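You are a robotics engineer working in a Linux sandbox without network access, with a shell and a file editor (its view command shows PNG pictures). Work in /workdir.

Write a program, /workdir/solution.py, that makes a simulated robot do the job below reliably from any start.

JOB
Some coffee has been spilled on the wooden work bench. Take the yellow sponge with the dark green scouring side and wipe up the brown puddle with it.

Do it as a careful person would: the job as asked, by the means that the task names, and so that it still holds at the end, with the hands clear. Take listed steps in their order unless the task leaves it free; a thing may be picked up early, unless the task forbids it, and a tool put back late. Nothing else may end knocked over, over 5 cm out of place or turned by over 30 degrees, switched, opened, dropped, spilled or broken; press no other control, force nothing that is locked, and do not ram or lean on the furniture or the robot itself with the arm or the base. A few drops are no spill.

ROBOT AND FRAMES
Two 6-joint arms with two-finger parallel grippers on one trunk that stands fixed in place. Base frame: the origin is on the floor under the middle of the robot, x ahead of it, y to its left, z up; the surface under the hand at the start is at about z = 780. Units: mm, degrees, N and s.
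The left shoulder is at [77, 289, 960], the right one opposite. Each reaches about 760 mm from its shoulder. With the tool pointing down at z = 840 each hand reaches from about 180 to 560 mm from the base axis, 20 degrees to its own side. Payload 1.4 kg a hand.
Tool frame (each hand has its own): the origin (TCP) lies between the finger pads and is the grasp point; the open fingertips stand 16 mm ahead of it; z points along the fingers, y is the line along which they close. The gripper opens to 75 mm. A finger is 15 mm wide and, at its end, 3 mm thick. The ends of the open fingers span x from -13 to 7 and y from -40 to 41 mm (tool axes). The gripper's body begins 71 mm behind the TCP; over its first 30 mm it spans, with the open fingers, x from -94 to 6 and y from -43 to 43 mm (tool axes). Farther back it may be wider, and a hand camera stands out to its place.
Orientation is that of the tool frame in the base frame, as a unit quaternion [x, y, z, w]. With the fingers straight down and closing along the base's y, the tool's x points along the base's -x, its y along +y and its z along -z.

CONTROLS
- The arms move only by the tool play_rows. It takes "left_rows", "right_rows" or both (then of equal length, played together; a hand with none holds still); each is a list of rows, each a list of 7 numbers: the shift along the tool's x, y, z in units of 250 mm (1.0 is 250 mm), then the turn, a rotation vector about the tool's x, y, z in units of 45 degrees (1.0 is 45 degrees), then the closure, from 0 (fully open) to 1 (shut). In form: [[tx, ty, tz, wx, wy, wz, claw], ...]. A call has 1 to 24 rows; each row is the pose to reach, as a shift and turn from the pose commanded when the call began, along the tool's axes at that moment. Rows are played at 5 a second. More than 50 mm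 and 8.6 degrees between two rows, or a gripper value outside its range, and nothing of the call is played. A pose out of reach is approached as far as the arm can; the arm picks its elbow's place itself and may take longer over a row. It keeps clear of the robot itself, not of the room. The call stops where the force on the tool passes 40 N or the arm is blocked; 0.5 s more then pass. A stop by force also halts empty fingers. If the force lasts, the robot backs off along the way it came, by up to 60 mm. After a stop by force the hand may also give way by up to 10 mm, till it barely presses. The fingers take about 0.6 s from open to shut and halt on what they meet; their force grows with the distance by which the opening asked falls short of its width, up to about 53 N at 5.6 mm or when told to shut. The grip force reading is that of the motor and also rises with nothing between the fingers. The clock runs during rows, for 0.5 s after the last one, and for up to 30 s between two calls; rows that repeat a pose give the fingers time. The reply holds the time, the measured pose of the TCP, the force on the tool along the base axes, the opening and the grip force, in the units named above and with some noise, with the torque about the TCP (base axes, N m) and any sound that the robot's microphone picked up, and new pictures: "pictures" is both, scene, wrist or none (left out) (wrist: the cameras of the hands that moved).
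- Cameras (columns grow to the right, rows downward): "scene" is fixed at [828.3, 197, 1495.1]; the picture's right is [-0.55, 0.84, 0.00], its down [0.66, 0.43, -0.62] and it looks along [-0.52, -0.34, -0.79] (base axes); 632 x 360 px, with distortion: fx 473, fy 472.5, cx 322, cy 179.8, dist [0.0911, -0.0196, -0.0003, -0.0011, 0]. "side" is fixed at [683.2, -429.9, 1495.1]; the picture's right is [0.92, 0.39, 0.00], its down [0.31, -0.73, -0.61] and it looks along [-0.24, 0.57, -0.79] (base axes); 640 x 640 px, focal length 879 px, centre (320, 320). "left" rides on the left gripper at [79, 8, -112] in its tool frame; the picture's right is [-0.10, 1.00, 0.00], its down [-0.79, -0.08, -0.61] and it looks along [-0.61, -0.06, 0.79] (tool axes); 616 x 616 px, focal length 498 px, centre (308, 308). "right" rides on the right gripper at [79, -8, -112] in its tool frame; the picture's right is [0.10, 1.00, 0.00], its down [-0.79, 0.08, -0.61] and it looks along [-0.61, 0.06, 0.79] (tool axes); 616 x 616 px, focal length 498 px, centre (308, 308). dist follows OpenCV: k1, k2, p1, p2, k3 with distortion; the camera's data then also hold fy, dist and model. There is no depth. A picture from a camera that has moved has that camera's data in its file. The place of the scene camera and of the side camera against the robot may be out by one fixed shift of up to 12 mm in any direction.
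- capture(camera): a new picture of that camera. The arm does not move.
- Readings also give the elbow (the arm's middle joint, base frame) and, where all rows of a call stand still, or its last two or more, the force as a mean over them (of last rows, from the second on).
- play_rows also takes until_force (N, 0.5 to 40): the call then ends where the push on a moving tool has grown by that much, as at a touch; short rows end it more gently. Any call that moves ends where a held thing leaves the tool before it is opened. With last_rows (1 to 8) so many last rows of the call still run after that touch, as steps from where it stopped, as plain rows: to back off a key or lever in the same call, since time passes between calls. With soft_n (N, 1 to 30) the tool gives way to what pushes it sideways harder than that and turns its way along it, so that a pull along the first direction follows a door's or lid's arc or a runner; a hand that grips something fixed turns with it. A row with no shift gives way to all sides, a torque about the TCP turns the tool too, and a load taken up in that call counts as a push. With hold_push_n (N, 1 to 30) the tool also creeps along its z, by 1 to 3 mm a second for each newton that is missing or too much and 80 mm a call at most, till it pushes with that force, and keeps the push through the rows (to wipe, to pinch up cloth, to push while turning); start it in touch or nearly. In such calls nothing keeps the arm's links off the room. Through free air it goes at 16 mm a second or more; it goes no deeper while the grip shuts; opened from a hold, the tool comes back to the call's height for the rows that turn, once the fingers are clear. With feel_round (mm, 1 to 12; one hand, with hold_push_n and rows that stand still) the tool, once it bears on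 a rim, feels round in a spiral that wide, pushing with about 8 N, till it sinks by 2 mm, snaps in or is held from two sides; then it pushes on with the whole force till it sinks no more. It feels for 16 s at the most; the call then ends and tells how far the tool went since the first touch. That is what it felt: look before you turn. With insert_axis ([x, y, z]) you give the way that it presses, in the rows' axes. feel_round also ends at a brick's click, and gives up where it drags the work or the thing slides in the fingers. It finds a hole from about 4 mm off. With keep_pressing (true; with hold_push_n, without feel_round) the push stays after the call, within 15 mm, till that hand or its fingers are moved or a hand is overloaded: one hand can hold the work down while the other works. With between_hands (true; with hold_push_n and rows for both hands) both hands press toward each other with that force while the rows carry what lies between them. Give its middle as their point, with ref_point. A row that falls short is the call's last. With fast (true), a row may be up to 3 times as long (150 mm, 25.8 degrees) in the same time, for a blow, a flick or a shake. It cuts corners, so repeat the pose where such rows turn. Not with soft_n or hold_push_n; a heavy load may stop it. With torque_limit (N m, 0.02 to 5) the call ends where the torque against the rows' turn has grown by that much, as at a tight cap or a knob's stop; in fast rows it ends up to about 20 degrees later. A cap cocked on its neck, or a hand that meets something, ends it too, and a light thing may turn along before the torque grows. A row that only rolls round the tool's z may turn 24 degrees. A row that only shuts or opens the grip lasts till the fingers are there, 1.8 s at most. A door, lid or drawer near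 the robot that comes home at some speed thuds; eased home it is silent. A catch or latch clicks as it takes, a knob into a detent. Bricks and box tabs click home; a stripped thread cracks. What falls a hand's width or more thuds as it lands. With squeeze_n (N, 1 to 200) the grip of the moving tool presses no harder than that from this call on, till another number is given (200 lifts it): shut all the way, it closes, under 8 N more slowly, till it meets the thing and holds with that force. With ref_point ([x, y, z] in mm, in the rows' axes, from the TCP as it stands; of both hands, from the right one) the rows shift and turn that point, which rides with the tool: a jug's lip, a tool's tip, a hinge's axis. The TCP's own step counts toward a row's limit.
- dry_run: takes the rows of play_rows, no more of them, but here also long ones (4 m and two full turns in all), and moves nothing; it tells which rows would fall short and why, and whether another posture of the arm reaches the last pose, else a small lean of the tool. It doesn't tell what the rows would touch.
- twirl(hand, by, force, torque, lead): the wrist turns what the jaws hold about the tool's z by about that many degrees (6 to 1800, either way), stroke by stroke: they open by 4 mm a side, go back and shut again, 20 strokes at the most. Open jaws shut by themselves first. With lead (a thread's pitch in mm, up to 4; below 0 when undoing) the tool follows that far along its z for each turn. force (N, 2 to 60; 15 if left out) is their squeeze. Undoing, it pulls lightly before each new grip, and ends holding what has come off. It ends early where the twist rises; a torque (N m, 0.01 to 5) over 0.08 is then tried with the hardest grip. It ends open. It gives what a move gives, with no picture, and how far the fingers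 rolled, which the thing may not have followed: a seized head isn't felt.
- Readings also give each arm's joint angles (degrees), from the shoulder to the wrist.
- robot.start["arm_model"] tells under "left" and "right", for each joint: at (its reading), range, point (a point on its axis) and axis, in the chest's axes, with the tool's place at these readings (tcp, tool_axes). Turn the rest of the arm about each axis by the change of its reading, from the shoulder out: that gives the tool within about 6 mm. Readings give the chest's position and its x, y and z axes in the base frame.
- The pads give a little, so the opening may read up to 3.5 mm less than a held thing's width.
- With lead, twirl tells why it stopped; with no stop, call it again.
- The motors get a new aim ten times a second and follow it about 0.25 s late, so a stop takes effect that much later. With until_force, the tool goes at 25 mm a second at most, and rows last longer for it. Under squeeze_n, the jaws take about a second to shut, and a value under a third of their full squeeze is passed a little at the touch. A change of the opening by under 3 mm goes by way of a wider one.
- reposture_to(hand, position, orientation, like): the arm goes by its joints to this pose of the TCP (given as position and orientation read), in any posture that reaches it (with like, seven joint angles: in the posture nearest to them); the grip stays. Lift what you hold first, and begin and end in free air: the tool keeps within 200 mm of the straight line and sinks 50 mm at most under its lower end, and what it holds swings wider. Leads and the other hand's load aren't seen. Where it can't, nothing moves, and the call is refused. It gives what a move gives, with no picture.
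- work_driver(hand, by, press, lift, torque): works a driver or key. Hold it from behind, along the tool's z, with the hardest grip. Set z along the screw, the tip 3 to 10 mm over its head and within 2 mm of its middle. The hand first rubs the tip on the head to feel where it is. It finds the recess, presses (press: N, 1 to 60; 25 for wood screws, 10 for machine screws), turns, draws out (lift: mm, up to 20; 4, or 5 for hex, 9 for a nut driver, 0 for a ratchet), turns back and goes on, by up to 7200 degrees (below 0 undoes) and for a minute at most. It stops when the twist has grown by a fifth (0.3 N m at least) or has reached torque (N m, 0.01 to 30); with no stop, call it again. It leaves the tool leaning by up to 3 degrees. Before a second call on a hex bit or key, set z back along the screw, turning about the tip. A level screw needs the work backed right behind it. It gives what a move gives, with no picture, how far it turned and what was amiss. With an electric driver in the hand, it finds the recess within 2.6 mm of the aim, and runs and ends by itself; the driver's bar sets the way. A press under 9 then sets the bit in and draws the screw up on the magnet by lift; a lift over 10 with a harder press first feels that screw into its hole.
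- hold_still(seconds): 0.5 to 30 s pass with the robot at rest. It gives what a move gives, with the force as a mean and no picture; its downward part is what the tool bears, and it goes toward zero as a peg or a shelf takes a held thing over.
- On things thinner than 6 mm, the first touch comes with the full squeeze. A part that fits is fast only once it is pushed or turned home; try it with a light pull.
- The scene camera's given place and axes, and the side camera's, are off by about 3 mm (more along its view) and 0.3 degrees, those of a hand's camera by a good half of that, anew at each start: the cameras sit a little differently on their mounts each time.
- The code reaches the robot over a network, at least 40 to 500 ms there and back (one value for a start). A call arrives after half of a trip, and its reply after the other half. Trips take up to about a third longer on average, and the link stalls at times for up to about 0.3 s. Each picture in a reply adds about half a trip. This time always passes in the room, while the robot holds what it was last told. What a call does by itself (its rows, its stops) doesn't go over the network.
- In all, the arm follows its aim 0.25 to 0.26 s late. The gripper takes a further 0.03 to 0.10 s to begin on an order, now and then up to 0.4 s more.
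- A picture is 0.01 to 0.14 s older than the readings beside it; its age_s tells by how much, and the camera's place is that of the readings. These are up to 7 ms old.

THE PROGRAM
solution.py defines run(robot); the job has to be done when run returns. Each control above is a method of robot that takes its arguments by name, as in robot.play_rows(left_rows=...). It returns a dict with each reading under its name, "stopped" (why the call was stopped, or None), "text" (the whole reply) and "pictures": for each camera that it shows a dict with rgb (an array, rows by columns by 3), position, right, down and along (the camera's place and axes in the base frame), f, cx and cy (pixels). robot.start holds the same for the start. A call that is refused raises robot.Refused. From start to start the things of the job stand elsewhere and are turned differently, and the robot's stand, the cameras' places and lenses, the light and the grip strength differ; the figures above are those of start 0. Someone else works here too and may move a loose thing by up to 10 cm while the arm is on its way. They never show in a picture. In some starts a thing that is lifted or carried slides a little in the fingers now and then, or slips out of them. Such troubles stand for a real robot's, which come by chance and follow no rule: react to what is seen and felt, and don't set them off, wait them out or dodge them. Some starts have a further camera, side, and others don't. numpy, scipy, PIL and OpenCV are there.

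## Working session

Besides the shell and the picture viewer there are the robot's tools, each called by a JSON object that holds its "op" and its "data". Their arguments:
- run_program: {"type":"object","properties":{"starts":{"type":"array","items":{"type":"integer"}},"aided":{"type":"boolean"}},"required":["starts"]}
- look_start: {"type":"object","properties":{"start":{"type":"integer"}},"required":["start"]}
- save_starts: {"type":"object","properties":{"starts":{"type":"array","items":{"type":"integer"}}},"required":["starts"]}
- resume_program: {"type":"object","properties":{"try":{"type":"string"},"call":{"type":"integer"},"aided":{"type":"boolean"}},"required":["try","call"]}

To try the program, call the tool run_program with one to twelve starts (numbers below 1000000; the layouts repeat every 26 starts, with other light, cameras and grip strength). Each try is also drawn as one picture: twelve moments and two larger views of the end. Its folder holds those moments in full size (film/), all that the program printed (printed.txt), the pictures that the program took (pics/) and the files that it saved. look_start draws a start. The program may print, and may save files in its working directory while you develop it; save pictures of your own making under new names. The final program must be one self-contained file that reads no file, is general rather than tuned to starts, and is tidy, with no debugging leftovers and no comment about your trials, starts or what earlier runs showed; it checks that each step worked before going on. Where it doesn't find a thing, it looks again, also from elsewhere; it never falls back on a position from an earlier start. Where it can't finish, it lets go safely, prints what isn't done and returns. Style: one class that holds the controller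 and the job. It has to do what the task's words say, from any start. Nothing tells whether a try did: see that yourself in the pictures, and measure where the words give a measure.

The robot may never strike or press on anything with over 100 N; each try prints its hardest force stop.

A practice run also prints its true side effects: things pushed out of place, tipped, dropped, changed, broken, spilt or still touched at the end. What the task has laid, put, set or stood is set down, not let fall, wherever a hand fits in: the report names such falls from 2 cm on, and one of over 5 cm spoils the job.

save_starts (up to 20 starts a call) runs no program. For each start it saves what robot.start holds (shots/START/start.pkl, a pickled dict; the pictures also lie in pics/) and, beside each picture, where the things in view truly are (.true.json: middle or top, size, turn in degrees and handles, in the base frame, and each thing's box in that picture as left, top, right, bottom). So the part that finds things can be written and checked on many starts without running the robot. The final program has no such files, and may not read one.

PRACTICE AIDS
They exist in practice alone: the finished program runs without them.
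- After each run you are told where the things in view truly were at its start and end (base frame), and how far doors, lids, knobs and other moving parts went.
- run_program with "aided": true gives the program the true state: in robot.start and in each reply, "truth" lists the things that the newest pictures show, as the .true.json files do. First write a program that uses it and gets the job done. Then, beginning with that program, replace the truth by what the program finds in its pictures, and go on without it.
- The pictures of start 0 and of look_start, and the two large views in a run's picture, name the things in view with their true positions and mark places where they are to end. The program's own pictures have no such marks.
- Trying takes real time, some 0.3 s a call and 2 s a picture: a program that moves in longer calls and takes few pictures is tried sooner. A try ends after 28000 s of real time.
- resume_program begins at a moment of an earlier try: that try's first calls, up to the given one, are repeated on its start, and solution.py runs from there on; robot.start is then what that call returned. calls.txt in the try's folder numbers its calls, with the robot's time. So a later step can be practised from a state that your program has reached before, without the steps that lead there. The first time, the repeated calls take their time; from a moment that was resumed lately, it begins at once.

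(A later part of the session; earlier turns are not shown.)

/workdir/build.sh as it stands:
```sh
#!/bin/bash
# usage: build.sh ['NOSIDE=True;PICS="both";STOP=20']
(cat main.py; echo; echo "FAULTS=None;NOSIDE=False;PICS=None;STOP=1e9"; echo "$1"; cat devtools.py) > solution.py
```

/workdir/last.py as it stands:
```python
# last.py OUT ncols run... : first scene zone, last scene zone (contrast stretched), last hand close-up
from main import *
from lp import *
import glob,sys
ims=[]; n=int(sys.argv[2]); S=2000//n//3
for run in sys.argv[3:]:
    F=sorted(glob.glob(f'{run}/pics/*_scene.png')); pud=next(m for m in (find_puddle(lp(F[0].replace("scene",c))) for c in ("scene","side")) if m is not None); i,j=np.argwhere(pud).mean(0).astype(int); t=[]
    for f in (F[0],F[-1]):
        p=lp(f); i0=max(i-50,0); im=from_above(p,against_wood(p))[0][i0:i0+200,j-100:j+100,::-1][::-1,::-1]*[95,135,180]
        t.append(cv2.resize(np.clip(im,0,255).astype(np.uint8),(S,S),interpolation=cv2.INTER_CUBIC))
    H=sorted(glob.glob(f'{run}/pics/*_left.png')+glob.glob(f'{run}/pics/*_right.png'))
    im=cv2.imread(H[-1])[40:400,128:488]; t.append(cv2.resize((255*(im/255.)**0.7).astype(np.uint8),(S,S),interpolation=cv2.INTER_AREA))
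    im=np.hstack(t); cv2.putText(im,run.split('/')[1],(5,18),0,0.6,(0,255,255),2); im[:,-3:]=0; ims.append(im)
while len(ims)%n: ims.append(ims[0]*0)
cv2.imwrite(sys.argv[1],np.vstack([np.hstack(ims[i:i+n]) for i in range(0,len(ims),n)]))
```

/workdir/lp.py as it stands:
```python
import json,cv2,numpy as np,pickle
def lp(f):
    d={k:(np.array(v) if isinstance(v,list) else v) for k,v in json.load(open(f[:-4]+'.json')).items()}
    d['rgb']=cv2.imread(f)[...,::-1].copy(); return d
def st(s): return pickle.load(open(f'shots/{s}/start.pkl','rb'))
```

View /workdir/pics/v5.png

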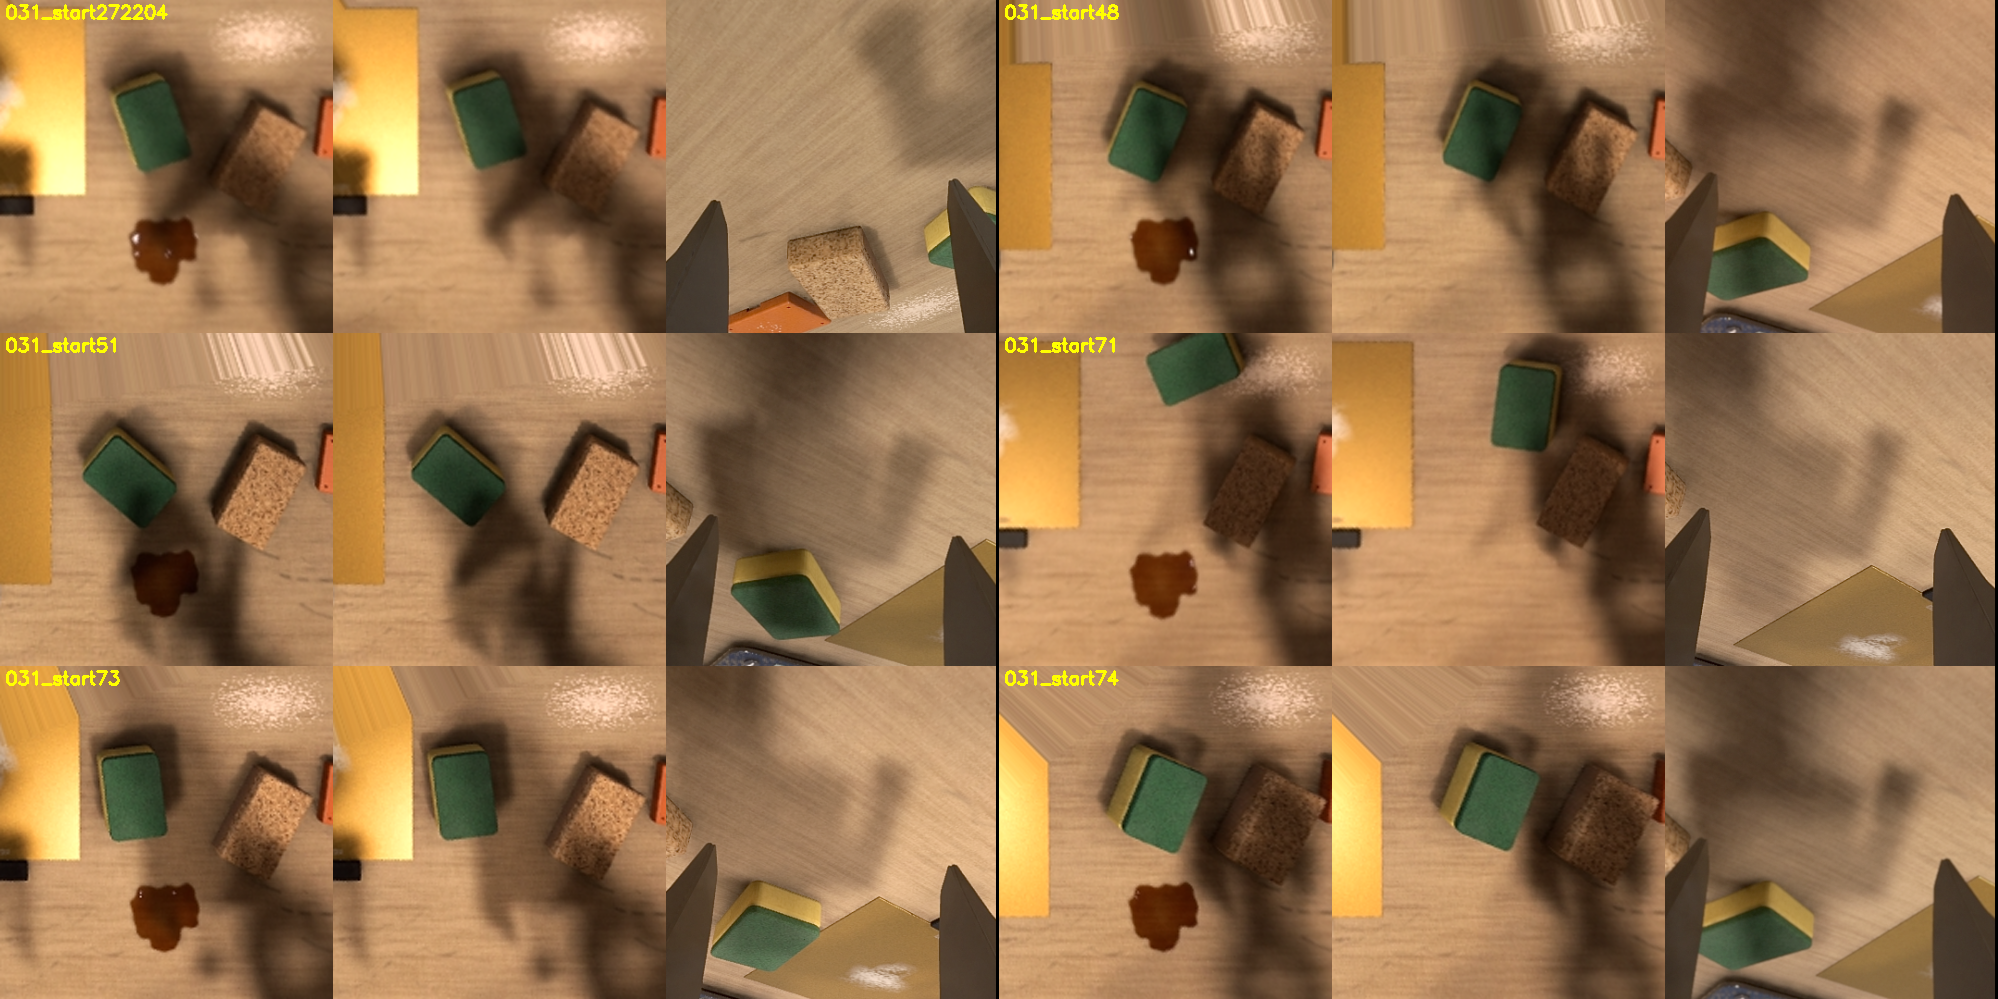

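```bash
cd /workdir && cp main.py main_v5.py; cmp main.py solution.py && awk 'length>120{print FILENAME": "FNR": "length}' solution.py; grep -nE "truth|open\(|imwrite|pickle" solution.py; sed -n '/def rub/,$p' solution.py
```

```text
    def rub(self, place, height):
        """Drag the sponge over the bench to a place. Returns the height, raised if the hand bore down hard."""
        pose, stops = tool_pose(place, self.grip, height), self.stops
        if self.carry(pose, 8) and not self.pushing_hard():
            self.close_in(pose, LEVEL, 5)
        if (self.pushing_hard() or self.stops > stops) and height < PRESS:
            return self.rub(place, min(height + 3, PRESS))
        return height

    def wipe(self):
        """Rub the sponge over the puddle, harder if once was not enough. Tells whether it is still held.

        Pushed away from the robot the sponge digs in, so it only skims the bench on the way out.
        """
        corners = self.plan_strokes()
        if not self.carry_over(corners[1]):
            return False
        height = WIPE - 4 * min(self.wipes, 3)
        for route in ((1, 2, 3, 0), (2, 1, 0, 3)) * PASSES:
            self.rub(corners[route[0]], SKIM)
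            for corner in route:
                height = self.rub(corners[corner], height)
        return self.holding()

    def carry_home(self):
        """Bring the sponge above where it was taken, or the nearest free place in reach."""
        place = self.plan_place(self.home, self.grip, 3, sliding=False)
        ends = [Place(place.xy, place.yaw + end) for end in (0, 180)]
        return self.carry_over(max(ends, key=lambda end: self.slack(self.hand, tool_pose(end, self.grip, CARRY))))

    def lift_off(self, place):
        """Draw the open fingers up from the sponge. If one takes it along, lay it back and step aside."""
        low, high = self.above(GRASP), self.above(HOVER)
        for aside in (9, -9, 9, -9, 0):
            self.close_in(high, UP, 6)
            if not aside or self.sight(place, 18, 8) is not None:
                return
            self.close_in(low, UP, 3)
            self.nudge(aside * low.R[:, 1])

    def release(self):
        """Lower the sponge onto the bench if it is still held, open the fingers and lift them clear."""
        if self.holding(EMPTY_GAP):
            aim = self.aim[self.hand].p + self.shift[self.hand]
            self.nudge((PAD_Z + SET_DOWN - aim[2]) * UP)
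            if self.tool().p[2] > PAD_Z + GRASP + 2:
                self.nudge(-6 * UP)
        self.set_gap(FULL_GAP)
        tool = self.tool()
        if tool.p[2] < PAD_Z + 10:
            top = self.sight(Place(tool.p[:2], bearing(-tool.R[:, 0])), 35, 20, dented=True)
            if top is not None:
                self.lift_off(place_of(top))
        self.rise()

    def bench_is_clean(self):
        """Look at the wiped spot from close by and through the fixed cameras."""
        close_up = self.puddle_close_up()
        self.withdraw()
        return self.coffee_left([close_up, *self.fixed_pictures()]) is False

    def do_job(self):
        for _ in range(ROUNDS):
            if not self.holding():
                self.take()
            self.wipes += self.wipe()
            if self.carry_home() and self.coffee_left(self.fixed_pictures()):
                continue
            self.release()
            if self.wipes and self.bench_is_clean():
                return
        raise RuntimeError("the bench is not seen to be clean")

    def give_up(self, reason):
        print(f"The coffee {'may not all be' if self.wipes else 'is not'} wiped up: {reason}.")
        for step in (self.release, self.withdraw):
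            with suppress(self.robot.Refused):
                step()

    def run(self):
        try:
            self.do_job()
            print("The coffee is wiped up.")
            if self.lying_sponge() is None:
                print("The sponge was let go, but it is not seen to lie flat on the bench.")
        except (RuntimeError, self.robot.Refused) as trouble:
            self.give_up(trouble)


def run(robot):
    Wiper(robot).run()
```

{"op": "run_program", "data": {"starts": [283937,493209,534711,339149,919049,349187,309804,335712,653240,509386,37009,615703]}}

```text
start 283937: the program ran to its end; ended at 164 s after 92 calls; force stops 0; side effects: none; picture: runs/032_start283937/film.png
truly, at the start (base frame, mm): sponge middle [524.0, 47.0, 796.0]; sanding block middle [525.0, -155.0, 795.0], turned -28.0 degrees; build plate middle [574.0, 227.0, 783.0], turned -90.0 degrees; printed cover middle [550.0, -280.0, 787.0], turned -98.0 degrees; resin gimbal plate middle [470.0, 447.0, 790.0], turned -70.0 degrees; printed bracket middle [525.0, -405.0, 793.0], turned -75.0 degrees
truly, at the end (base frame, mm): sponge middle [524.0, 47.0, 796.0]; sanding block middle [525.0, -155.0, 795.0], turned -28.0 degrees; build plate middle [574.0, 227.0, 783.0], turned -90.0 degrees; printed cover middle [550.0, -280.0, 787.0], turned -98.0 degrees; resin gimbal plate middle [470.0, 447.0, 790.0], turned -70.0 degrees; printed bracket middle [525.0, -405.0, 793.0], turned -75.0 degrees
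truly, parts that move: bench scale tare button slides from 0 (shut) to 2 (open) mm: -0 at the start, -0 to -0 on the way, -0 at the end; charger start button slides from 0 (shut) to 2 (open) mm: -0 at the start, -0 to -0 on the way, -0 at the end; charger mode dial turns from 0 (shut) to 180 (open) degrees: 0 at the start, 0 to 0 on the way, 0 at the end
The coffee is wiped up.

start 493209: the program ran to its end; ended at 160 s after 133 calls; force stops 0; side effects: sponge was laid on the spill, not wiped over it; picture: runs/032_start493209/film.png
truly, at the start (base frame, mm): sponge middle [711.0, -147.0, 796.0]; sanding block middle [575.0, -155.0, 795.0], turned -28.0 degrees; printed cover middle [600.0, -280.0, 787.0], turned -98.0 degrees; printed bracket middle [575.0, -405.0, 793.0], turned -75.0 degrees; build plate middle [624.0, 168.0, 783.0], turned -90.0 degrees; printed bracket middle [660.0, -450.0, 793.0], turned -35.0 degrees; support offcut middle [560.0, -545.0, 784.0], turned 20.0 degrees
truly, at the end (base frame, mm): sponge middle [711.0, -147.0, 796.0]; sanding block middle [575.0, -155.0, 795.0], turned -28.0 degrees; printed cover middle [600.0, -280.0, 787.0], turned -98.0 degrees; printed bracket middle [575.0, -405.0, 793.0], turned -75.0 degrees; build plate middle [624.0, 168.0, 783.0], turned -90.0 degrees; printed bracket middle [660.0, -450.0, 793.0], turned -35.0 degrees; support offcut middle [560.0, -545.0, 784.0], turned 20.0 degrees
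truly, parts that move: charger start button slides from 0 (shut) to 2 (open) mm: -0 at the start, -0 to -0 on the way, -0 at the end; charger mode dial turns from 0 (shut) to 180 (open) degrees: 0 at the start, 0 to 0 on the way, 0 at the end; bench scale tare button slides from 0 (shut) to 2 (open) mm: -0 at the start, -0 to -0 on the way, -0 at the end
The coffee is not wiped up: the sponge could not be taken.

start 534711: the program ran to its end; ended at 120 s after 88 calls; force stops 0; side effects: none; picture: runs/032_start534711/film.png
truly, at the start (base frame, mm): sponge middle [560.0, -4.0, 796.0]; sanding block middle [525.0, -155.0, 795.0], turned -28.0 degrees; build plate middle [574.0, 165.0, 783.0], turned -90.0 degrees; printed cover middle [550.0, -280.0, 787.0], turned -98.0 degrees; resin gimbal plate middle [470.0, 385.0, 790.0], turned -70.0 degrees; printed bracket middle [525.0, -405.0, 793.0], turned -75.0 degrees; box of nitrile gloves middle [600.0, 395.0, 813.0], turned -90.0 degrees
truly, at the end (base frame, mm): sponge middle [565.0, -6.0, 796.0]; sanding block middle [525.0, -155.0, 795.0], turned -28.0 degrees; build plate middle [574.0, 165.0, 783.0], turned -90.0 degrees; printed cover middle [550.0, -280.0, 787.0], turned -98.0 degrees; resin gimbal plate middle [470.0, 385.0, 790.0], turned -70.0 degrees; printed bracket middle [525.0, -405.0, 793.0], turned -75.0 degrees; box of nitrile gloves middle [600.0, 395.0, 813.0], turned -90.0 degrees
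truly, parts that move: bench scale tare button slides from 0 (shut) to 2 (open) mm: -0 at the start, -0 to -0 on the way, -0 at the end
The coffee is wiped up.

start 339149: the program ran to its end; ended at 134 s after 93 calls; force stops 0; side effects: none; picture: runs/032_start339149/film.png
truly, at the start (base frame, mm): sponge middle [618.0, -50.0, 796.0]; sanding block middle [575.0, -205.0, 795.0], turned -28.0 degrees; printed cover middle [600.0, -330.0, 787.0], turned -98.0 degrees; build plate middle [598.0, 150.0, 783.0], turned -90.0 degrees; resin gimbal plate middle [494.0, 370.0, 790.0], turned -70.0 degrees; printed bracket middle [575.0, -455.0, 793.0], turned -75.0 degrees
truly, at the end (base frame, mm): sponge middle [621.0, -53.0, 796.0]; sanding block middle [575.0, -205.0, 795.0], turned -28.0 degrees; printed cover middle [600.0, -330.0, 787.0], turned -98.0 degrees; build plate middle [598.0, 150.0, 783.0], turned -90.0 degrees; resin gimbal plate middle [494.0, 370.0, 790.0], turned -70.0 degrees; printed bracket middle [575.0, -455.0, 793.0], turned -75.0 degrees
truly, parts that move: charger start button slides from 0 (shut) to 2 (open) mm: -0 at the start, -0 to -0 on the way, -0 at the end; charger mode dial turns from 0 (shut) to 180 (open) degrees: 0 at the start, 0 to 0 on the way, 0 at the end; bench scale tare button slides from 0 (shut) to 2 (open) mm: -0 at the start, -0 to -0 on the way, -0 at the end
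The coffee is wiped up.

start 919049: the program ran to its end; ended at 140 s after 88 calls; force stops 0; side effects: none; picture: runs/032_start919049/film.png
truly, at the start (base frame, mm): sponge middle [619.0, 28.0, 796.0]; sanding block middle [475.0, -105.0, 795.0], turned -28.0 degrees; printed cover middle [500.0, -230.0, 787.0], turned -98.0 degrees; build plate middle [524.0, 276.0, 783.0], turned -90.0 degrees; printed bracket middle [475.0, -355.0, 793.0], turned -75.0 degrees; printed bracket middle [560.0, -400.0, 793.0], turned -35.0 degrees; resin gimbal plate middle [420.0, 496.0, 790.0], turned -70.0 degrees; bench scale tare button middle [714.0, 111.0, 799.0], slid to -0.0 (shut 0.0, open 2.0); support offcut middle [460.0, -495.0, 784.0], turned 20.0 degrees
truly, at the end (base frame, mm): sponge middle [619.0, 27.0, 796.0]; sanding block middle [475.0, -105.0, 795.0], turned -28.0 degrees; printed cover middle [500.0, -230.0, 787.0], turned -98.0 degrees; build plate middle [524.0, 276.0, 783.0], turned -90.0 degrees; printed bracket middle [475.0, -355.0, 793.0], turned -75.0 degrees; printed bracket middle [560.0, -400.0, 793.0], turned -35.0 degrees; resin gimbal plate middle [420.0, 496.0, 790.0], turned -70.0 degrees; bench scale tare button middle [714.0, 111.0, 799.0], slid to -0.0 (shut 0.0, open 2.0); support offcut middle [460.0, -495.0, 784.0], turned 20.0 degrees
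truly, parts that move: bench scale tare button slides from 0 (shut) to 2 (open) mm: -0 at the start, -0 to -0 on the way, -0 at the end; charger start button slides from 0 (shut) to 2 (open) mm: -0 at the start, -0 to -0 on the way, -0 at the end; charger mode dial turns from 0 (shut) to 180 (open) degrees: 0 at the start, 0 to 0 on the way, 0 at the end
The coffee is wiped up.

start 349187: the program ran to its end; ended at 147 s after 86 calls; force stops 0; side effects: none; picture: runs/032_start349187/film.png
truly, at the start (base frame, mm): sponge middle [548.0, -46.0, 796.0]; resin gimbal plate middle [413.0, 370.0, 790.0], turned -70.0 degrees; sanding block middle [525.0, -205.0, 795.0], turned -28.0 degrees; printed cover middle [550.0, -330.0, 787.0], turned -98.0 degrees; box of nitrile gloves middle [543.0, 380.0, 813.0], turned -90.0 degrees; printed bracket middle [525.0, -455.0, 793.0], turned -75.0 degrees; build plate middle [517.0, 150.0, 783.0], turned -90.0 degrees; wash tub middle [683.0, 370.0, 825.0], turned -90.0 degrees; printed bracket middle [610.0, -500.0, 793.0], turned -35.0 degrees
truly, at the end (base frame, mm): sponge middle [551.0, -45.0, 796.0]; resin gimbal plate middle [413.0, 370.0, 790.0], turned -70.0 degrees; sanding block middle [525.0, -205.0, 795.0], turned -28.0 degrees; printed cover middle [550.0, -330.0, 787.0], turned -98.0 degrees; box of nitrile gloves middle [543.0, 380.0, 813.0], turned -90.0 degrees; printed bracket middle [525.0, -455.0, 793.0], turned -75.0 degrees; build plate middle [517.0, 150.0, 783.0], turned -90.0 degrees; wash tub middle [683.0, 370.0, 825.0], turned -90.0 degrees; printed bracket middle [610.0, -500.0, 793.0], turned -35.0 degrees
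truly, parts that move: bench scale tare button slides from 0 (shut) to 2 (open) mm: -0 at the start, -0 to -0 on the way, -0 at the end; charger start button slides from 0 (shut) to 2 (open) mm: -0 at the start, -0 to -0 on the way, -0 at the end; charger mode dial turns from 0 (shut) to 180 (open) degrees: 0 at the start, 0 to 0 on the way, 0 at the end
The coffee is wiped up.

start 309804: the program ran to its end; ended at 201 s after 121 calls; force stops 0; side effects: none; picture: runs/032_start309804/film.png
truly, at the start (base frame, mm): sponge middle [633.0, 23.0, 796.0]; build plate middle [594.0, 250.0, 783.0], turned -90.0 degrees; sanding block middle [575.0, -105.0, 795.0], turned -28.0 degrees; resin gimbal plate middle [490.0, 470.0, 790.0], turned -70.0 degrees; printed cover middle [600.0, -230.0, 787.0], turned -98.0 degrees
truly, at the end (base frame, mm): sponge middle [639.0, 18.0, 796.0]; build plate middle [594.0, 250.0, 783.0], turned -90.0 degrees; sanding block middle [575.0, -105.0, 795.0], turned -28.0 degrees; resin gimbal plate middle [490.0, 470.0, 790.0], turned -70.0 degrees; printed cover middle [600.0, -230.0, 787.0], turned -98.0 degrees
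truly, parts that move: bench scale tare button slides from 0 (shut) to 2 (open) mm: -0 at the start, -0 to -0 on the way, -0 at the end; charger start button slides from 0 (shut) to 2 (open) mm: -0 at the start, -0 to -0 on the way, -0 at the end; charger mode dial turns from 0 (shut) to 180 (open) degrees: 0 at the start, 0 to 0 on the way, 0 at the end
The coffee is wiped up.

start 335712: the program ran to its end; ended at 175 s after 138 calls; force stops 0; side effects: none; picture: runs/032_start335712/film.png
truly, at the start (base frame, mm): sponge middle [620.0, -22.0, 796.0]; sanding block middle [575.0, -155.0, 795.0], turned -28.0 degrees; printed cover middle [600.0, -280.0, 787.0], turned -98.0 degrees; printed bracket middle [575.0, -405.0, 793.0], turned -75.0 degrees; build plate middle [547.0, 200.0, 783.0], turned -90.0 degrees; printed bracket middle [660.0, -450.0, 793.0], turned -35.0 degrees
truly, at the end (base frame, mm): sponge middle [560.0, 10.0, 796.0]; sanding block middle [575.0, -155.0, 795.0], turned -28.0 degrees; printed cover middle [600.0, -280.0, 787.0], turned -98.0 degrees; printed bracket middle [575.0, -405.0, 793.0], turned -75.0 degrees; build plate middle [547.0, 200.0, 783.0], turned -90.0 degrees
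truly, parts that move: bench scale tare button slides from 0 (shut) to 2 (open) mm: -0 at the start, -0 to -0 on the way, -0 at the end; charger start button slides from 0 (shut) to 2 (open) mm: -0 at the start, -0 to -0 on the way, -0 at the end; charger mode dial turns from 0 (shut) to 180 (open) degrees: 0 at the start, 0 to 0 on the way, 0 at the end
The coffee is wiped up.

start 653240: the program ran to its end; ended at 133 s after 90 calls; force stops 0; side effects: none; picture: runs/032_start653240/film.png
truly, at the start (base frame, mm): sponge middle [579.0, -45.0, 796.0]; sanding block middle [525.0, -155.0, 795.0], turned -28.0 degrees; printed cover middle [550.0, -280.0, 787.0], turned -98.0 degrees; build plate middle [531.0, 200.0, 783.0], turned -90.0 degrees; printed bracket middle [525.0, -405.0, 793.0], turned -75.0 degrees
truly, at the end (base frame, mm): sponge middle [582.0, -47.0, 796.0]; sanding block middle [525.0, -155.0, 795.0], turned -28.0 degrees; printed cover middle [550.0, -280.0, 787.0], turned -98.0 degrees; build plate middle [531.0, 200.0, 783.0], turned -90.0 degrees; printed bracket middle [525.0, -405.0, 793.0], turned -75.0 degrees
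truly, parts that move: bench scale tare button slides from 0 (shut) to 2 (open) mm: -0 at the start, -0 to -0 on the way, -0 at the end; charger start button slides from 0 (shut) to 2 (open) mm: -0 at the start, -0 to -0 on the way, -0 at the end; charger mode dial turns from 0 (shut) to 180 (open) degrees: 0 at the start, 0 to 0 on the way, 0 at the end
The coffee is wiped up.

start 509386: the program ran to its end; ended at 124 s after 88 calls; force stops 0; side effects: none; picture: runs/032_start509386/film.png
truly, at the start (base frame, mm): sponge middle [575.0, -62.0, 796.0]; sanding block middle [575.0, -205.0, 795.0], turned -28.0 degrees; printed cover middle [600.0, -330.0, 787.0], turned -98.0 degrees; build plate middle [624.0, 193.0, 783.0], turned -90.0 degrees
truly, at the end (base frame, mm): sponge middle [578.0, -63.0, 796.0]; sanding block middle [575.0, -205.0, 795.0], turned -28.0 degrees; printed cover middle [600.0, -330.0, 787.0], turned -98.0 degrees; build plate middle [624.0, 193.0, 783.0], turned -90.0 degrees
truly, parts that move: bench scale tare button slides from 0 (shut) to 2 (open) mm: -0 at the start, -0 to -0 on the way, -0 at the end; charger start button slides from 0 (shut) to 2 (open) mm: -0 at the start, -0 to -0 on the way, -0 at the end; charger mode dial turns from 0 (shut) to 180 (open) degrees: 0 at the start, 0 to 0 on the way, 0 at the end
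The coffee is wiped up.

start 37009: the program ran to its end; ended at 131 s after 87 calls; force stops 0; side effects: none; picture: runs/032_start37009/film.png
truly, at the start (base frame, mm): sponge middle [537.0, -42.0, 796.0]; sanding block middle [525.0, -155.0, 795.0], turned -28.0 degrees; build plate middle [490.0, 200.0, 783.0], turned -90.0 degrees; printed cover middle [550.0, -280.0, 787.0], turned -98.0 degrees; printed bracket middle [525.0, -405.0, 793.0], turned -75.0 degrees; resin gimbal plate middle [386.0, 420.0, 790.0], turned -70.0 degrees; bench scale tare button middle [680.0, 35.0, 799.0], slid to -0.0 (shut 0.0, open 2.0)
truly, at the end (base frame, mm): sponge middle [540.0, -42.0, 796.0]; sanding block middle [525.0, -155.0, 795.0], turned -28.0 degrees; build plate middle [490.0, 200.0, 783.0], turned -90.0 degrees; printed cover middle [550.0, -280.0, 787.0], turned -98.0 degrees; printed bracket middle [525.0, -405.0, 793.0], turned -75.0 degrees; resin gimbal plate middle [386.0, 420.0, 790.0], turned -70.0 degrees; bench scale tare button middle [680.0, 35.0, 799.0], slid to -0.0 (shut 0.0, open 2.0)
truly, parts that move: bench scale tare button slides from 0 (shut) to 2 (open) mm: -0 at the start, -0 to -0 on the way, -0 at the end; charger start button slides from 0 (shut) to 2 (open) mm: -0 at the start, -0 to -0 on the way, -0 at the end; charger mode dial turns from 0 (shut) to 180 (open) degrees: 0 at the start, 0 to 0 on the way, 0 at the end
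The coffee is wiped up.

start 615703: the program ran to its end; ended at 169 s after 113 calls; force stops 0; side effects: none; picture: runs/032_start615703/film.png
truly, at the start (base frame, mm): sponge middle [593.0, -9.0, 796.0]; sanding block middle [575.0, -155.0, 795.0], turned -28.0 degrees; build plate middle [578.0, 200.0, 783.0], turned -90.0 degrees; printed cover middle [600.0, -280.0, 787.0], turned -98.0 degrees; printed bracket middle [575.0, -405.0, 793.0], turned -75.0 degrees
truly, at the end (base frame, mm): sponge middle [603.0, -9.0, 796.0]; sanding block middle [575.0, -155.0, 795.0], turned -28.0 degrees; build plate middle [578.0, 200.0, 783.0], turned -90.0 degrees; printed cover middle [600.0, -280.0, 787.0], turned -98.0 degrees; printed bracket middle [575.0, -405.0, 793.0], turned -75.0 degrees
truly, parts that move: bench scale tare button slides from 0 (shut) to 2 (open) mm: -0 at the start, -0 to -0 on the way, -0 at the end; charger start button slides from 0 (shut) to 2 (open) mm: -0 at the start, -0 to -0 on the way, -0 at the end
The coffee is wiped up.
```

```bash
cd /workdir; python last.py pics/v6.png 3 runs/032_*; grep -c hold_still runs/032_*/calls.txt; python - <<'EOF'
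import glob
for r in sorted(glob.glob('runs/032_*')):
    print(r[5:],''.join({'capture':'C','play_rows':'.','hold_still':'H'}[l.split()[-1]] for l in open(r+'/calls.txt') if l.strip()))
EOF
```

```text
runs/032_start283937/calls.txt:0
runs/032_start309804/calls.txt:0
runs/032_start335712/calls.txt:0
runs/032_start339149/calls.txt:0
runs/032_start349187/calls.txt:0
runs/032_start37009/calls.txt:0
runs/032_start493209/calls.txt:0
runs/032_start509386/calls.txt:0
runs/032_start534711/calls.txt:0
runs/032_start615703/calls.txt:0
runs/032_start653240/calls.txt:0
runs/032_start919049/calls.txt:0
032_start283937 CC..C.C.C.C.C..C...........................................................CC...C..C..C..CCC
032_start309804 CC..C.C.C.C.C..C..C..C.....CC..C.C.C.C.C.C.C.C.C.C..C...................................................CC...C..C..C..CCC
032_start335712 CC..C.C.C.C.C..C..C..C..C.....CC..C.C.C.C.C.C.C.C.C...CC..C.C.C.C.C..C...................................................CC...C..C..C..CCC
032_start339149 CC..C.C.C.C.C.C...C.........................................................CC...C..C..C..CCC
032_start349187 CC..C.C.C.C.C.C..C....................................................CC..C..C..C..CCC
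032_start37009 CC..C.C.C.C.C..C......................................................CC...C..C..C..CCC
032_start493209 CC..C.C.CC.CC..C.C.CC.CC..C.C.CC.CC..C.C.CC.CC..C.C.CC.CC..C.C.CC.CC..C.C.CC.CC..C.C.CC.CC..C.C.CC.CC..C.C.CC.CC..C.C.CC.CC..C.C.CC..
032_start509386 CC..C.C.C.C.C..C........................................................CC..C..C..C..CCC
032_start534711 CC..C.C.C.C.C.C..C.....................................................CC...C..C..C..CCC
032_start615703 CC..C.C.CC.C.C..C..C..C.....CC..C.C.C.C.C.C..C..................................................CC...C..C..C..CCC
032_start653240 CC..C.C.C.C.C.C..C........................................................CC..C..C..C..CCC
032_start919049 CC..C.C.C.C.C..C.......................................................CC...C..C..C..CCC
```

View /workdir/runs/032_start493209/film.png

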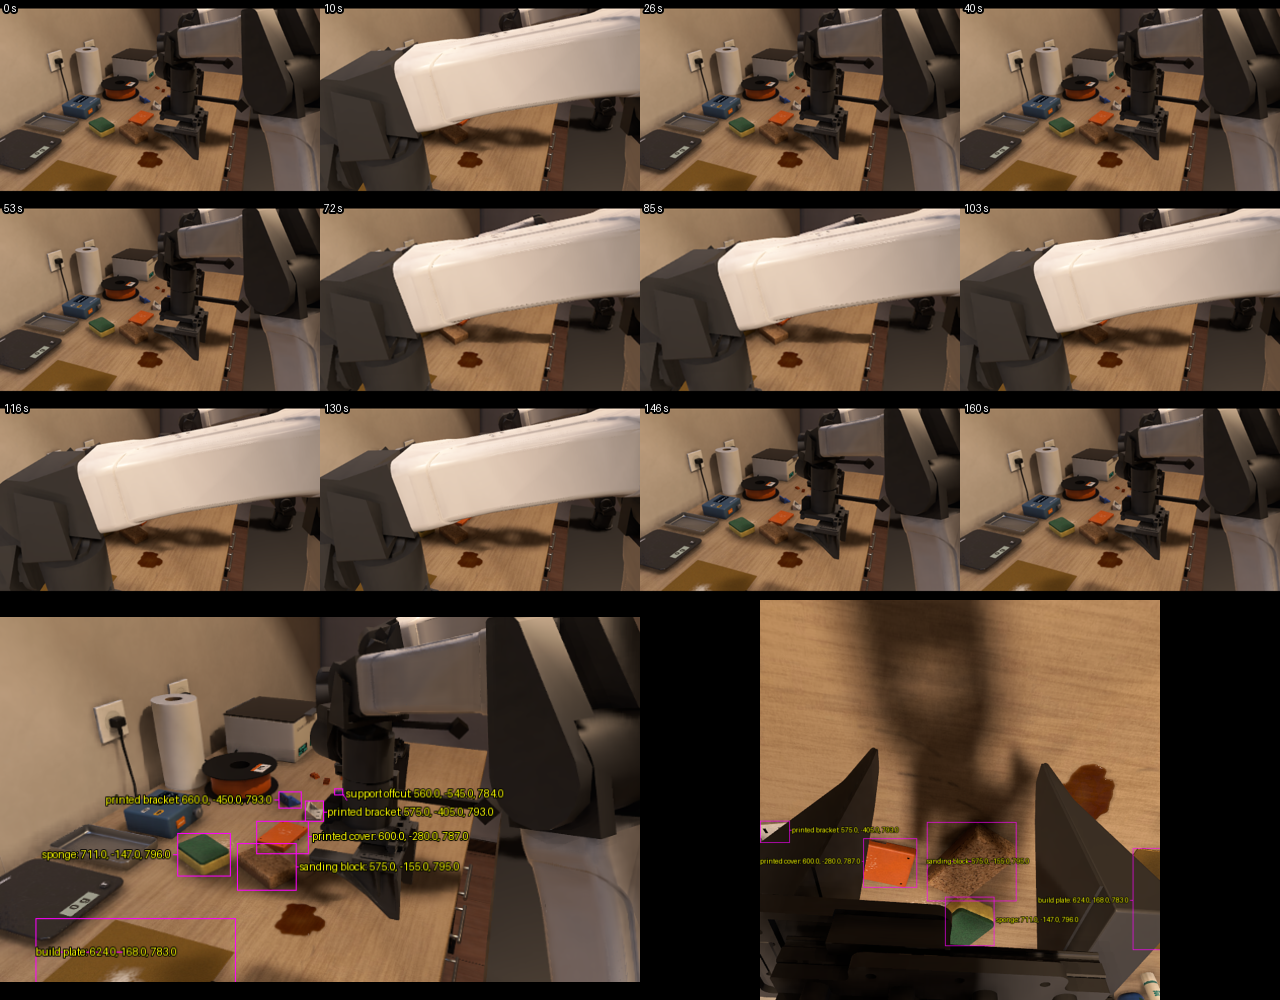

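View /workdir/pics/v6.png

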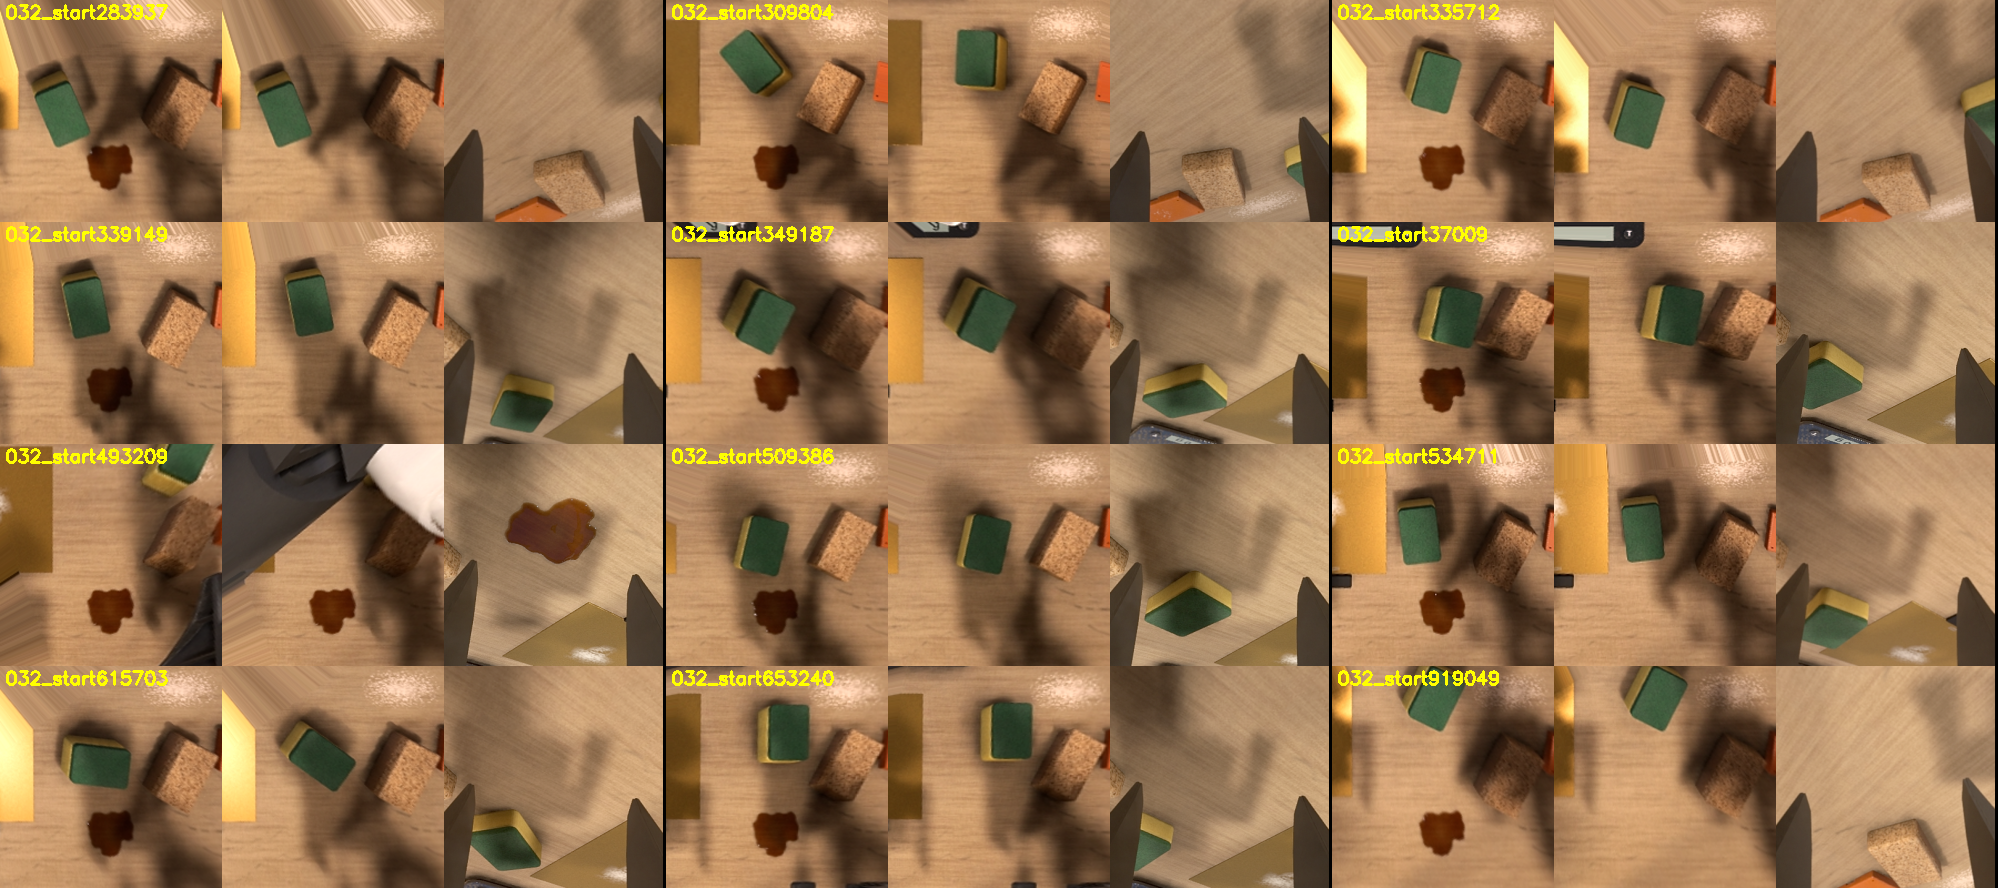

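```bash
cd /workdir && ./build.sh 'STOP=24'; cat t10.py
```

```text
from main import *
from lp import *
import types,json
np.set_printoptions(precision=0,suppress=True,linewidth=250)
j=Wiper(types.SimpleNamespace(start=st(0)))
for s in range(26):
    d=st(s); pl=fit_level(d['pictures']['side'],0.5); T={}
    for c in ('scene','side','left','right'):
        t=json.load(open(f'shots/{s}/pics/000_{c}.true.json')); t=t if isinstance(t,list) else t.get('things',t)
        T.update({x['name']:np.array(x['centre'][:2]) for x in t})
    pl=Place(T['sponge'],pl.yaw); o=T['sanding block']-[525,-155]
    print(s,pl.xy,round(pl.yaw),'stand',o,'rel',pl.xy-o,'tare',T.get('bench scale tare button',o*np.nan)-o,'grip',max(j.plan_grip(h,pl)[1] for h in SIDE).round(),'press',max(j.plan_press(h,pl,pl)[1] for h in SIDE).round())
for y in (0,-30,-60,-100,-150):
    print(y,[(x,int(j.plan_press('right',Place(np.array([x,y]),0.),Place(np.array([x,y]),0.))[1])) for x in range(660,790,20)])
```

{"op": "run_program", "data": {"starts": [493209], "aided": true}}

```text
start 493209: the program ran to its end; ended at 27 s after 24 calls; force stops 0; side effects: sponge was laid on the spill, not wiped over it; picture: runs/033_start493209/film.png
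truly, at the start (base frame, mm): sponge middle [711.0, -147.0, 796.0]; sanding block middle [575.0, -155.0, 795.0], turned -28.0 degrees; printed cover middle [600.0, -280.0, 787.0], turned -98.0 degrees; printed bracket middle [575.0, -405.0, 793.0], turned -75.0 degrees; build plate middle [624.0, 168.0, 783.0], turned -90.0 degrees; printed bracket middle [660.0, -450.0, 793.0], turned -35.0 degrees; support offcut middle [560.0, -545.0, 784.0], turned 20.0 degrees
truly, at the end (base frame, mm): sponge middle [711.0, -147.0, 796.0]; sanding block middle [575.0, -155.0, 795.0], turned -28.0 degrees; printed cover middle [600.0, -280.0, 787.0], turned -98.0 degrees; printed bracket middle [575.0, -405.0, 793.0], turned -75.0 degrees; build plate middle [624.0, 168.0, 783.0], turned -90.0 degrees; printed bracket middle [660.0, -450.0, 793.0], turned -35.0 degrees
truly, parts that move: charger start button slides from 0 (shut) to 2 (open) mm: -0 at the start, -0 to -0 on the way, -0 at the end; charger mode dial turns from 0 (shut) to 180 (open) degrees: 0 at the start, 0 to 0 on the way, 0 at the end; bench scale tare button slides from 0 (shut) to 2 (open) mm: -0 at the start, -0 to -0 on the way, -0 at the end
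work_withr look_closely=False work_withr look_closely=False | calls 24 t 26.6
```

```bash
cd /workdir && cp main.py solution.py; cut -c1-200 runs/033_start493209/dbg.txt | head -60
```

```text
[1]     capture {'camera': 'scene'} ([711.0, -147.0, 796.0], 812.0, None)
[2]     capture {'camera': 'side'} ([711.0, -147.0, 796.0], 812.0, None)
[2] find_puddle (pic) -> mask(4720 at [465.7 -56. ]) 
[2] fit_level (pic, 0.5) -> Place([ 721.3 -157.4] -25.4) 
[2] survey () -> Place([ 721.3 -157.4] -25.4) 
[2] plan_grip (left, Place([ 721.3 -157.4] -25.4)) -> ((0, 42, 16), -142.1) 
[2] plan_press (left, Place([ 721.3 -157.4] -25.4), Place([ 721.3 -157.4] -25.4)) -> ((-9.2, 45, 22), -114.8) 
[2] plan_grip (right, Place([ 721.3 -157.4] -25.4)) -> ((0, 42, 16), -47.2) 
[2] plan_press (right, Place([ 721.3 -157.4] -25.4), Place([ 721.3 -157.4] -25.4)) -> ((37.6, 45, 18), 8.4) 
[3]     l 9 t 3.0 [278.4 401.6 999.6] F [-0.5, -1.2, -0.8] gap 75.0 0.0 
[3] work_with (right) -> None 
[4]     r 10 t 5.6 [ 605.8 -180.9  903.4] F [-10.8, -1.4, -1.0] gap 75.0 0.1 
[5]     capture {'camera': 'right'} ([711.0, -147.0, 796.0], 812.0, None)
[5] fit_free  -> Pose([ 716.4 -146.5  820.2] yaw -26.1 tilt 3.4) tcp in sponge [-84.  -74.4  88. ]
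[5] calibrate  -> None shift [ 7.7 -7.6 -3.4] twist [-2.6  2.2  0.6]
[6]     r 9 t 8.3 [ 391.3 -104.   912.6] F [6.4, 2.8, 0.4] gap 75.0 0.0 
[7]     capture {'camera': 'right'} ([711.0, -147.0, 796.0], 812.0, None)
[7] find_puddle (pic) -> mask(4468 at [463.9 -53.7]) 
[8]     r 6 t 10.4 [ 346.3 -206.1  966.4] F [-4.2, -0.7, -1.9] gap 75.0 0.0 
[9]     capture {'camera': 'scene'} ([711.0, -147.0, 796.0], 812.0, None)
[9] fit_level (pic, 0.5) -> None 
[10]     capture {'camera': 'side'} ([711.0, -147.0, 796.0], 812.0, None)
[10] fit_level (pic, 0.5) -> Place([ 721.1 -139.1] -24.5) 
[10] look_closely (Place([ 721.3 -157.4] -25.4)) -> False 
[11]     l 9 t 13.3 [267.8  50.2 970.2] F [-4.5, 5.6, -3.0] gap 75.0 0.1 
[12]     capture {'camera': 'scene'} ([711.0, -147.0, 796.0], 812.0, None)
[13]     capture {'camera': 'side'} ([711.0, -147.0, 796.0], 812.0, None)
[13] fit_level (pic, 0.5) -> Place([ 721.3 -157.4] -25.3) 
[13] survey () -> Place([ 721.3 -157.4] -25.3) 
[13] plan_grip (left, Place([ 721.3 -157.4] -25.3)) -> ((0, 42, 16), -142.2) 
[13] plan_press (left, Place([ 721.3 -157.4] -25.3), Place([ 721.3 -157.4] -25.3)) -> ((-9.4, 45, 22), -114.9) 
[13] plan_grip (right, Place([ 721.3 -157.4] -25.3)) -> ((0, 42, 16), -47.0) 
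[13] plan_press (right, Place([ 721.3 -157.4] -25.3), Place([ 721.3 -157.4] -25.3)) -> ((37.5, 45, 18), 8.3) 
[14]     l 9 t 16.2 [279.9 401.5 997.6] F [-2.9, -2.5, -0.7] gap 75.0 0.1 
[14] work_with (right) -> None 
[15]     r 10 t 18.9 [ 604.9 -179.7  904.6] F [4.2, 1.0, 1.1] gap 75.0 0.0 
[16]     capture {'camera': 'right'} ([711.0, -147.0, 796.0], 812.0, None)
[16] fit_free  -> Pose([ 717.5 -146.3  821.2] yaw -26.1 tilt 3.6) tcp in sponge [-86.1 -74.2  88.6]
[16] calibrate  -> None shift [ 6.9 -8.  -4. ] twist [-2.7  2.4  0.8]
[17]     r 9 t 21.6 [ 391.9 -102.9  912.8] F [4.7, 2.8, 1.0] gap 75.0 0.1 
[18]     capture {'camera': 'right'} ([711.0, -147.0, 796.0], 812.0, None)
[18] find_puddle (pic) -> mask(4424 at [462.3 -54.3]) 
[19]     r 6 t 23.7 [ 345.9 -204.5  964.9] F [-2.6, -0.4, -0.7] gap 75.0 0.1 
[20]     capture {'camera': 'scene'} ([711.0, -147.0, 796.0], 812.0, None)
[20] fit_level (pic, 0.5) -> None 
[21]     capture {'camera': 'side'} ([711.0, -147.0, 796.0], 812.0, None)
[21] fit_level (pic, 0.5) -> Place([ 721.1 -139.2] -24.4) 
[21] look_closely (Place([ 721.3 -157.4] -25.3)) -> False 
[22]     l 9 t 26.6 [269.8  49.5 969.5] F [-5.2, 5.3, -3.1] gap 75.0 0.1 
[23]     capture {'camera': 'scene'} ([711.0, -147.0, 796.0], 812.0, None)
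[24]     capture {'camera': 'side'} ([711.0, -147.0, 796.0], 812.0, None)
[24] fit_level (pic, 0.5) -> Place([ 721.4 -157.4] -25.3) 
[24] survey () -> Place([ 721.4 -157.4] -25.3) 
[24] plan_grip (left, Place([ 721.4 -157.4] -25.3)) -> ((0, 42, 16), -142.2) 
[24] plan_press (left, Place([ 721.4 -157.4] -25.3), Place([ 721.4 -157.4] -25.3)) -> ((-9.4, 45, 22), -114.9) 
[24] plan_grip (right, Place([ 721.4 -157.4] -25.3)) -> ((0, 42, 16), -47.0) 
[24] plan_press (right, Place([ 721.4 -157.4] -25.3), Place([ 721.4 -157.4] -25.3)) -> ((37.5, 45, 18), 8.3) 
```

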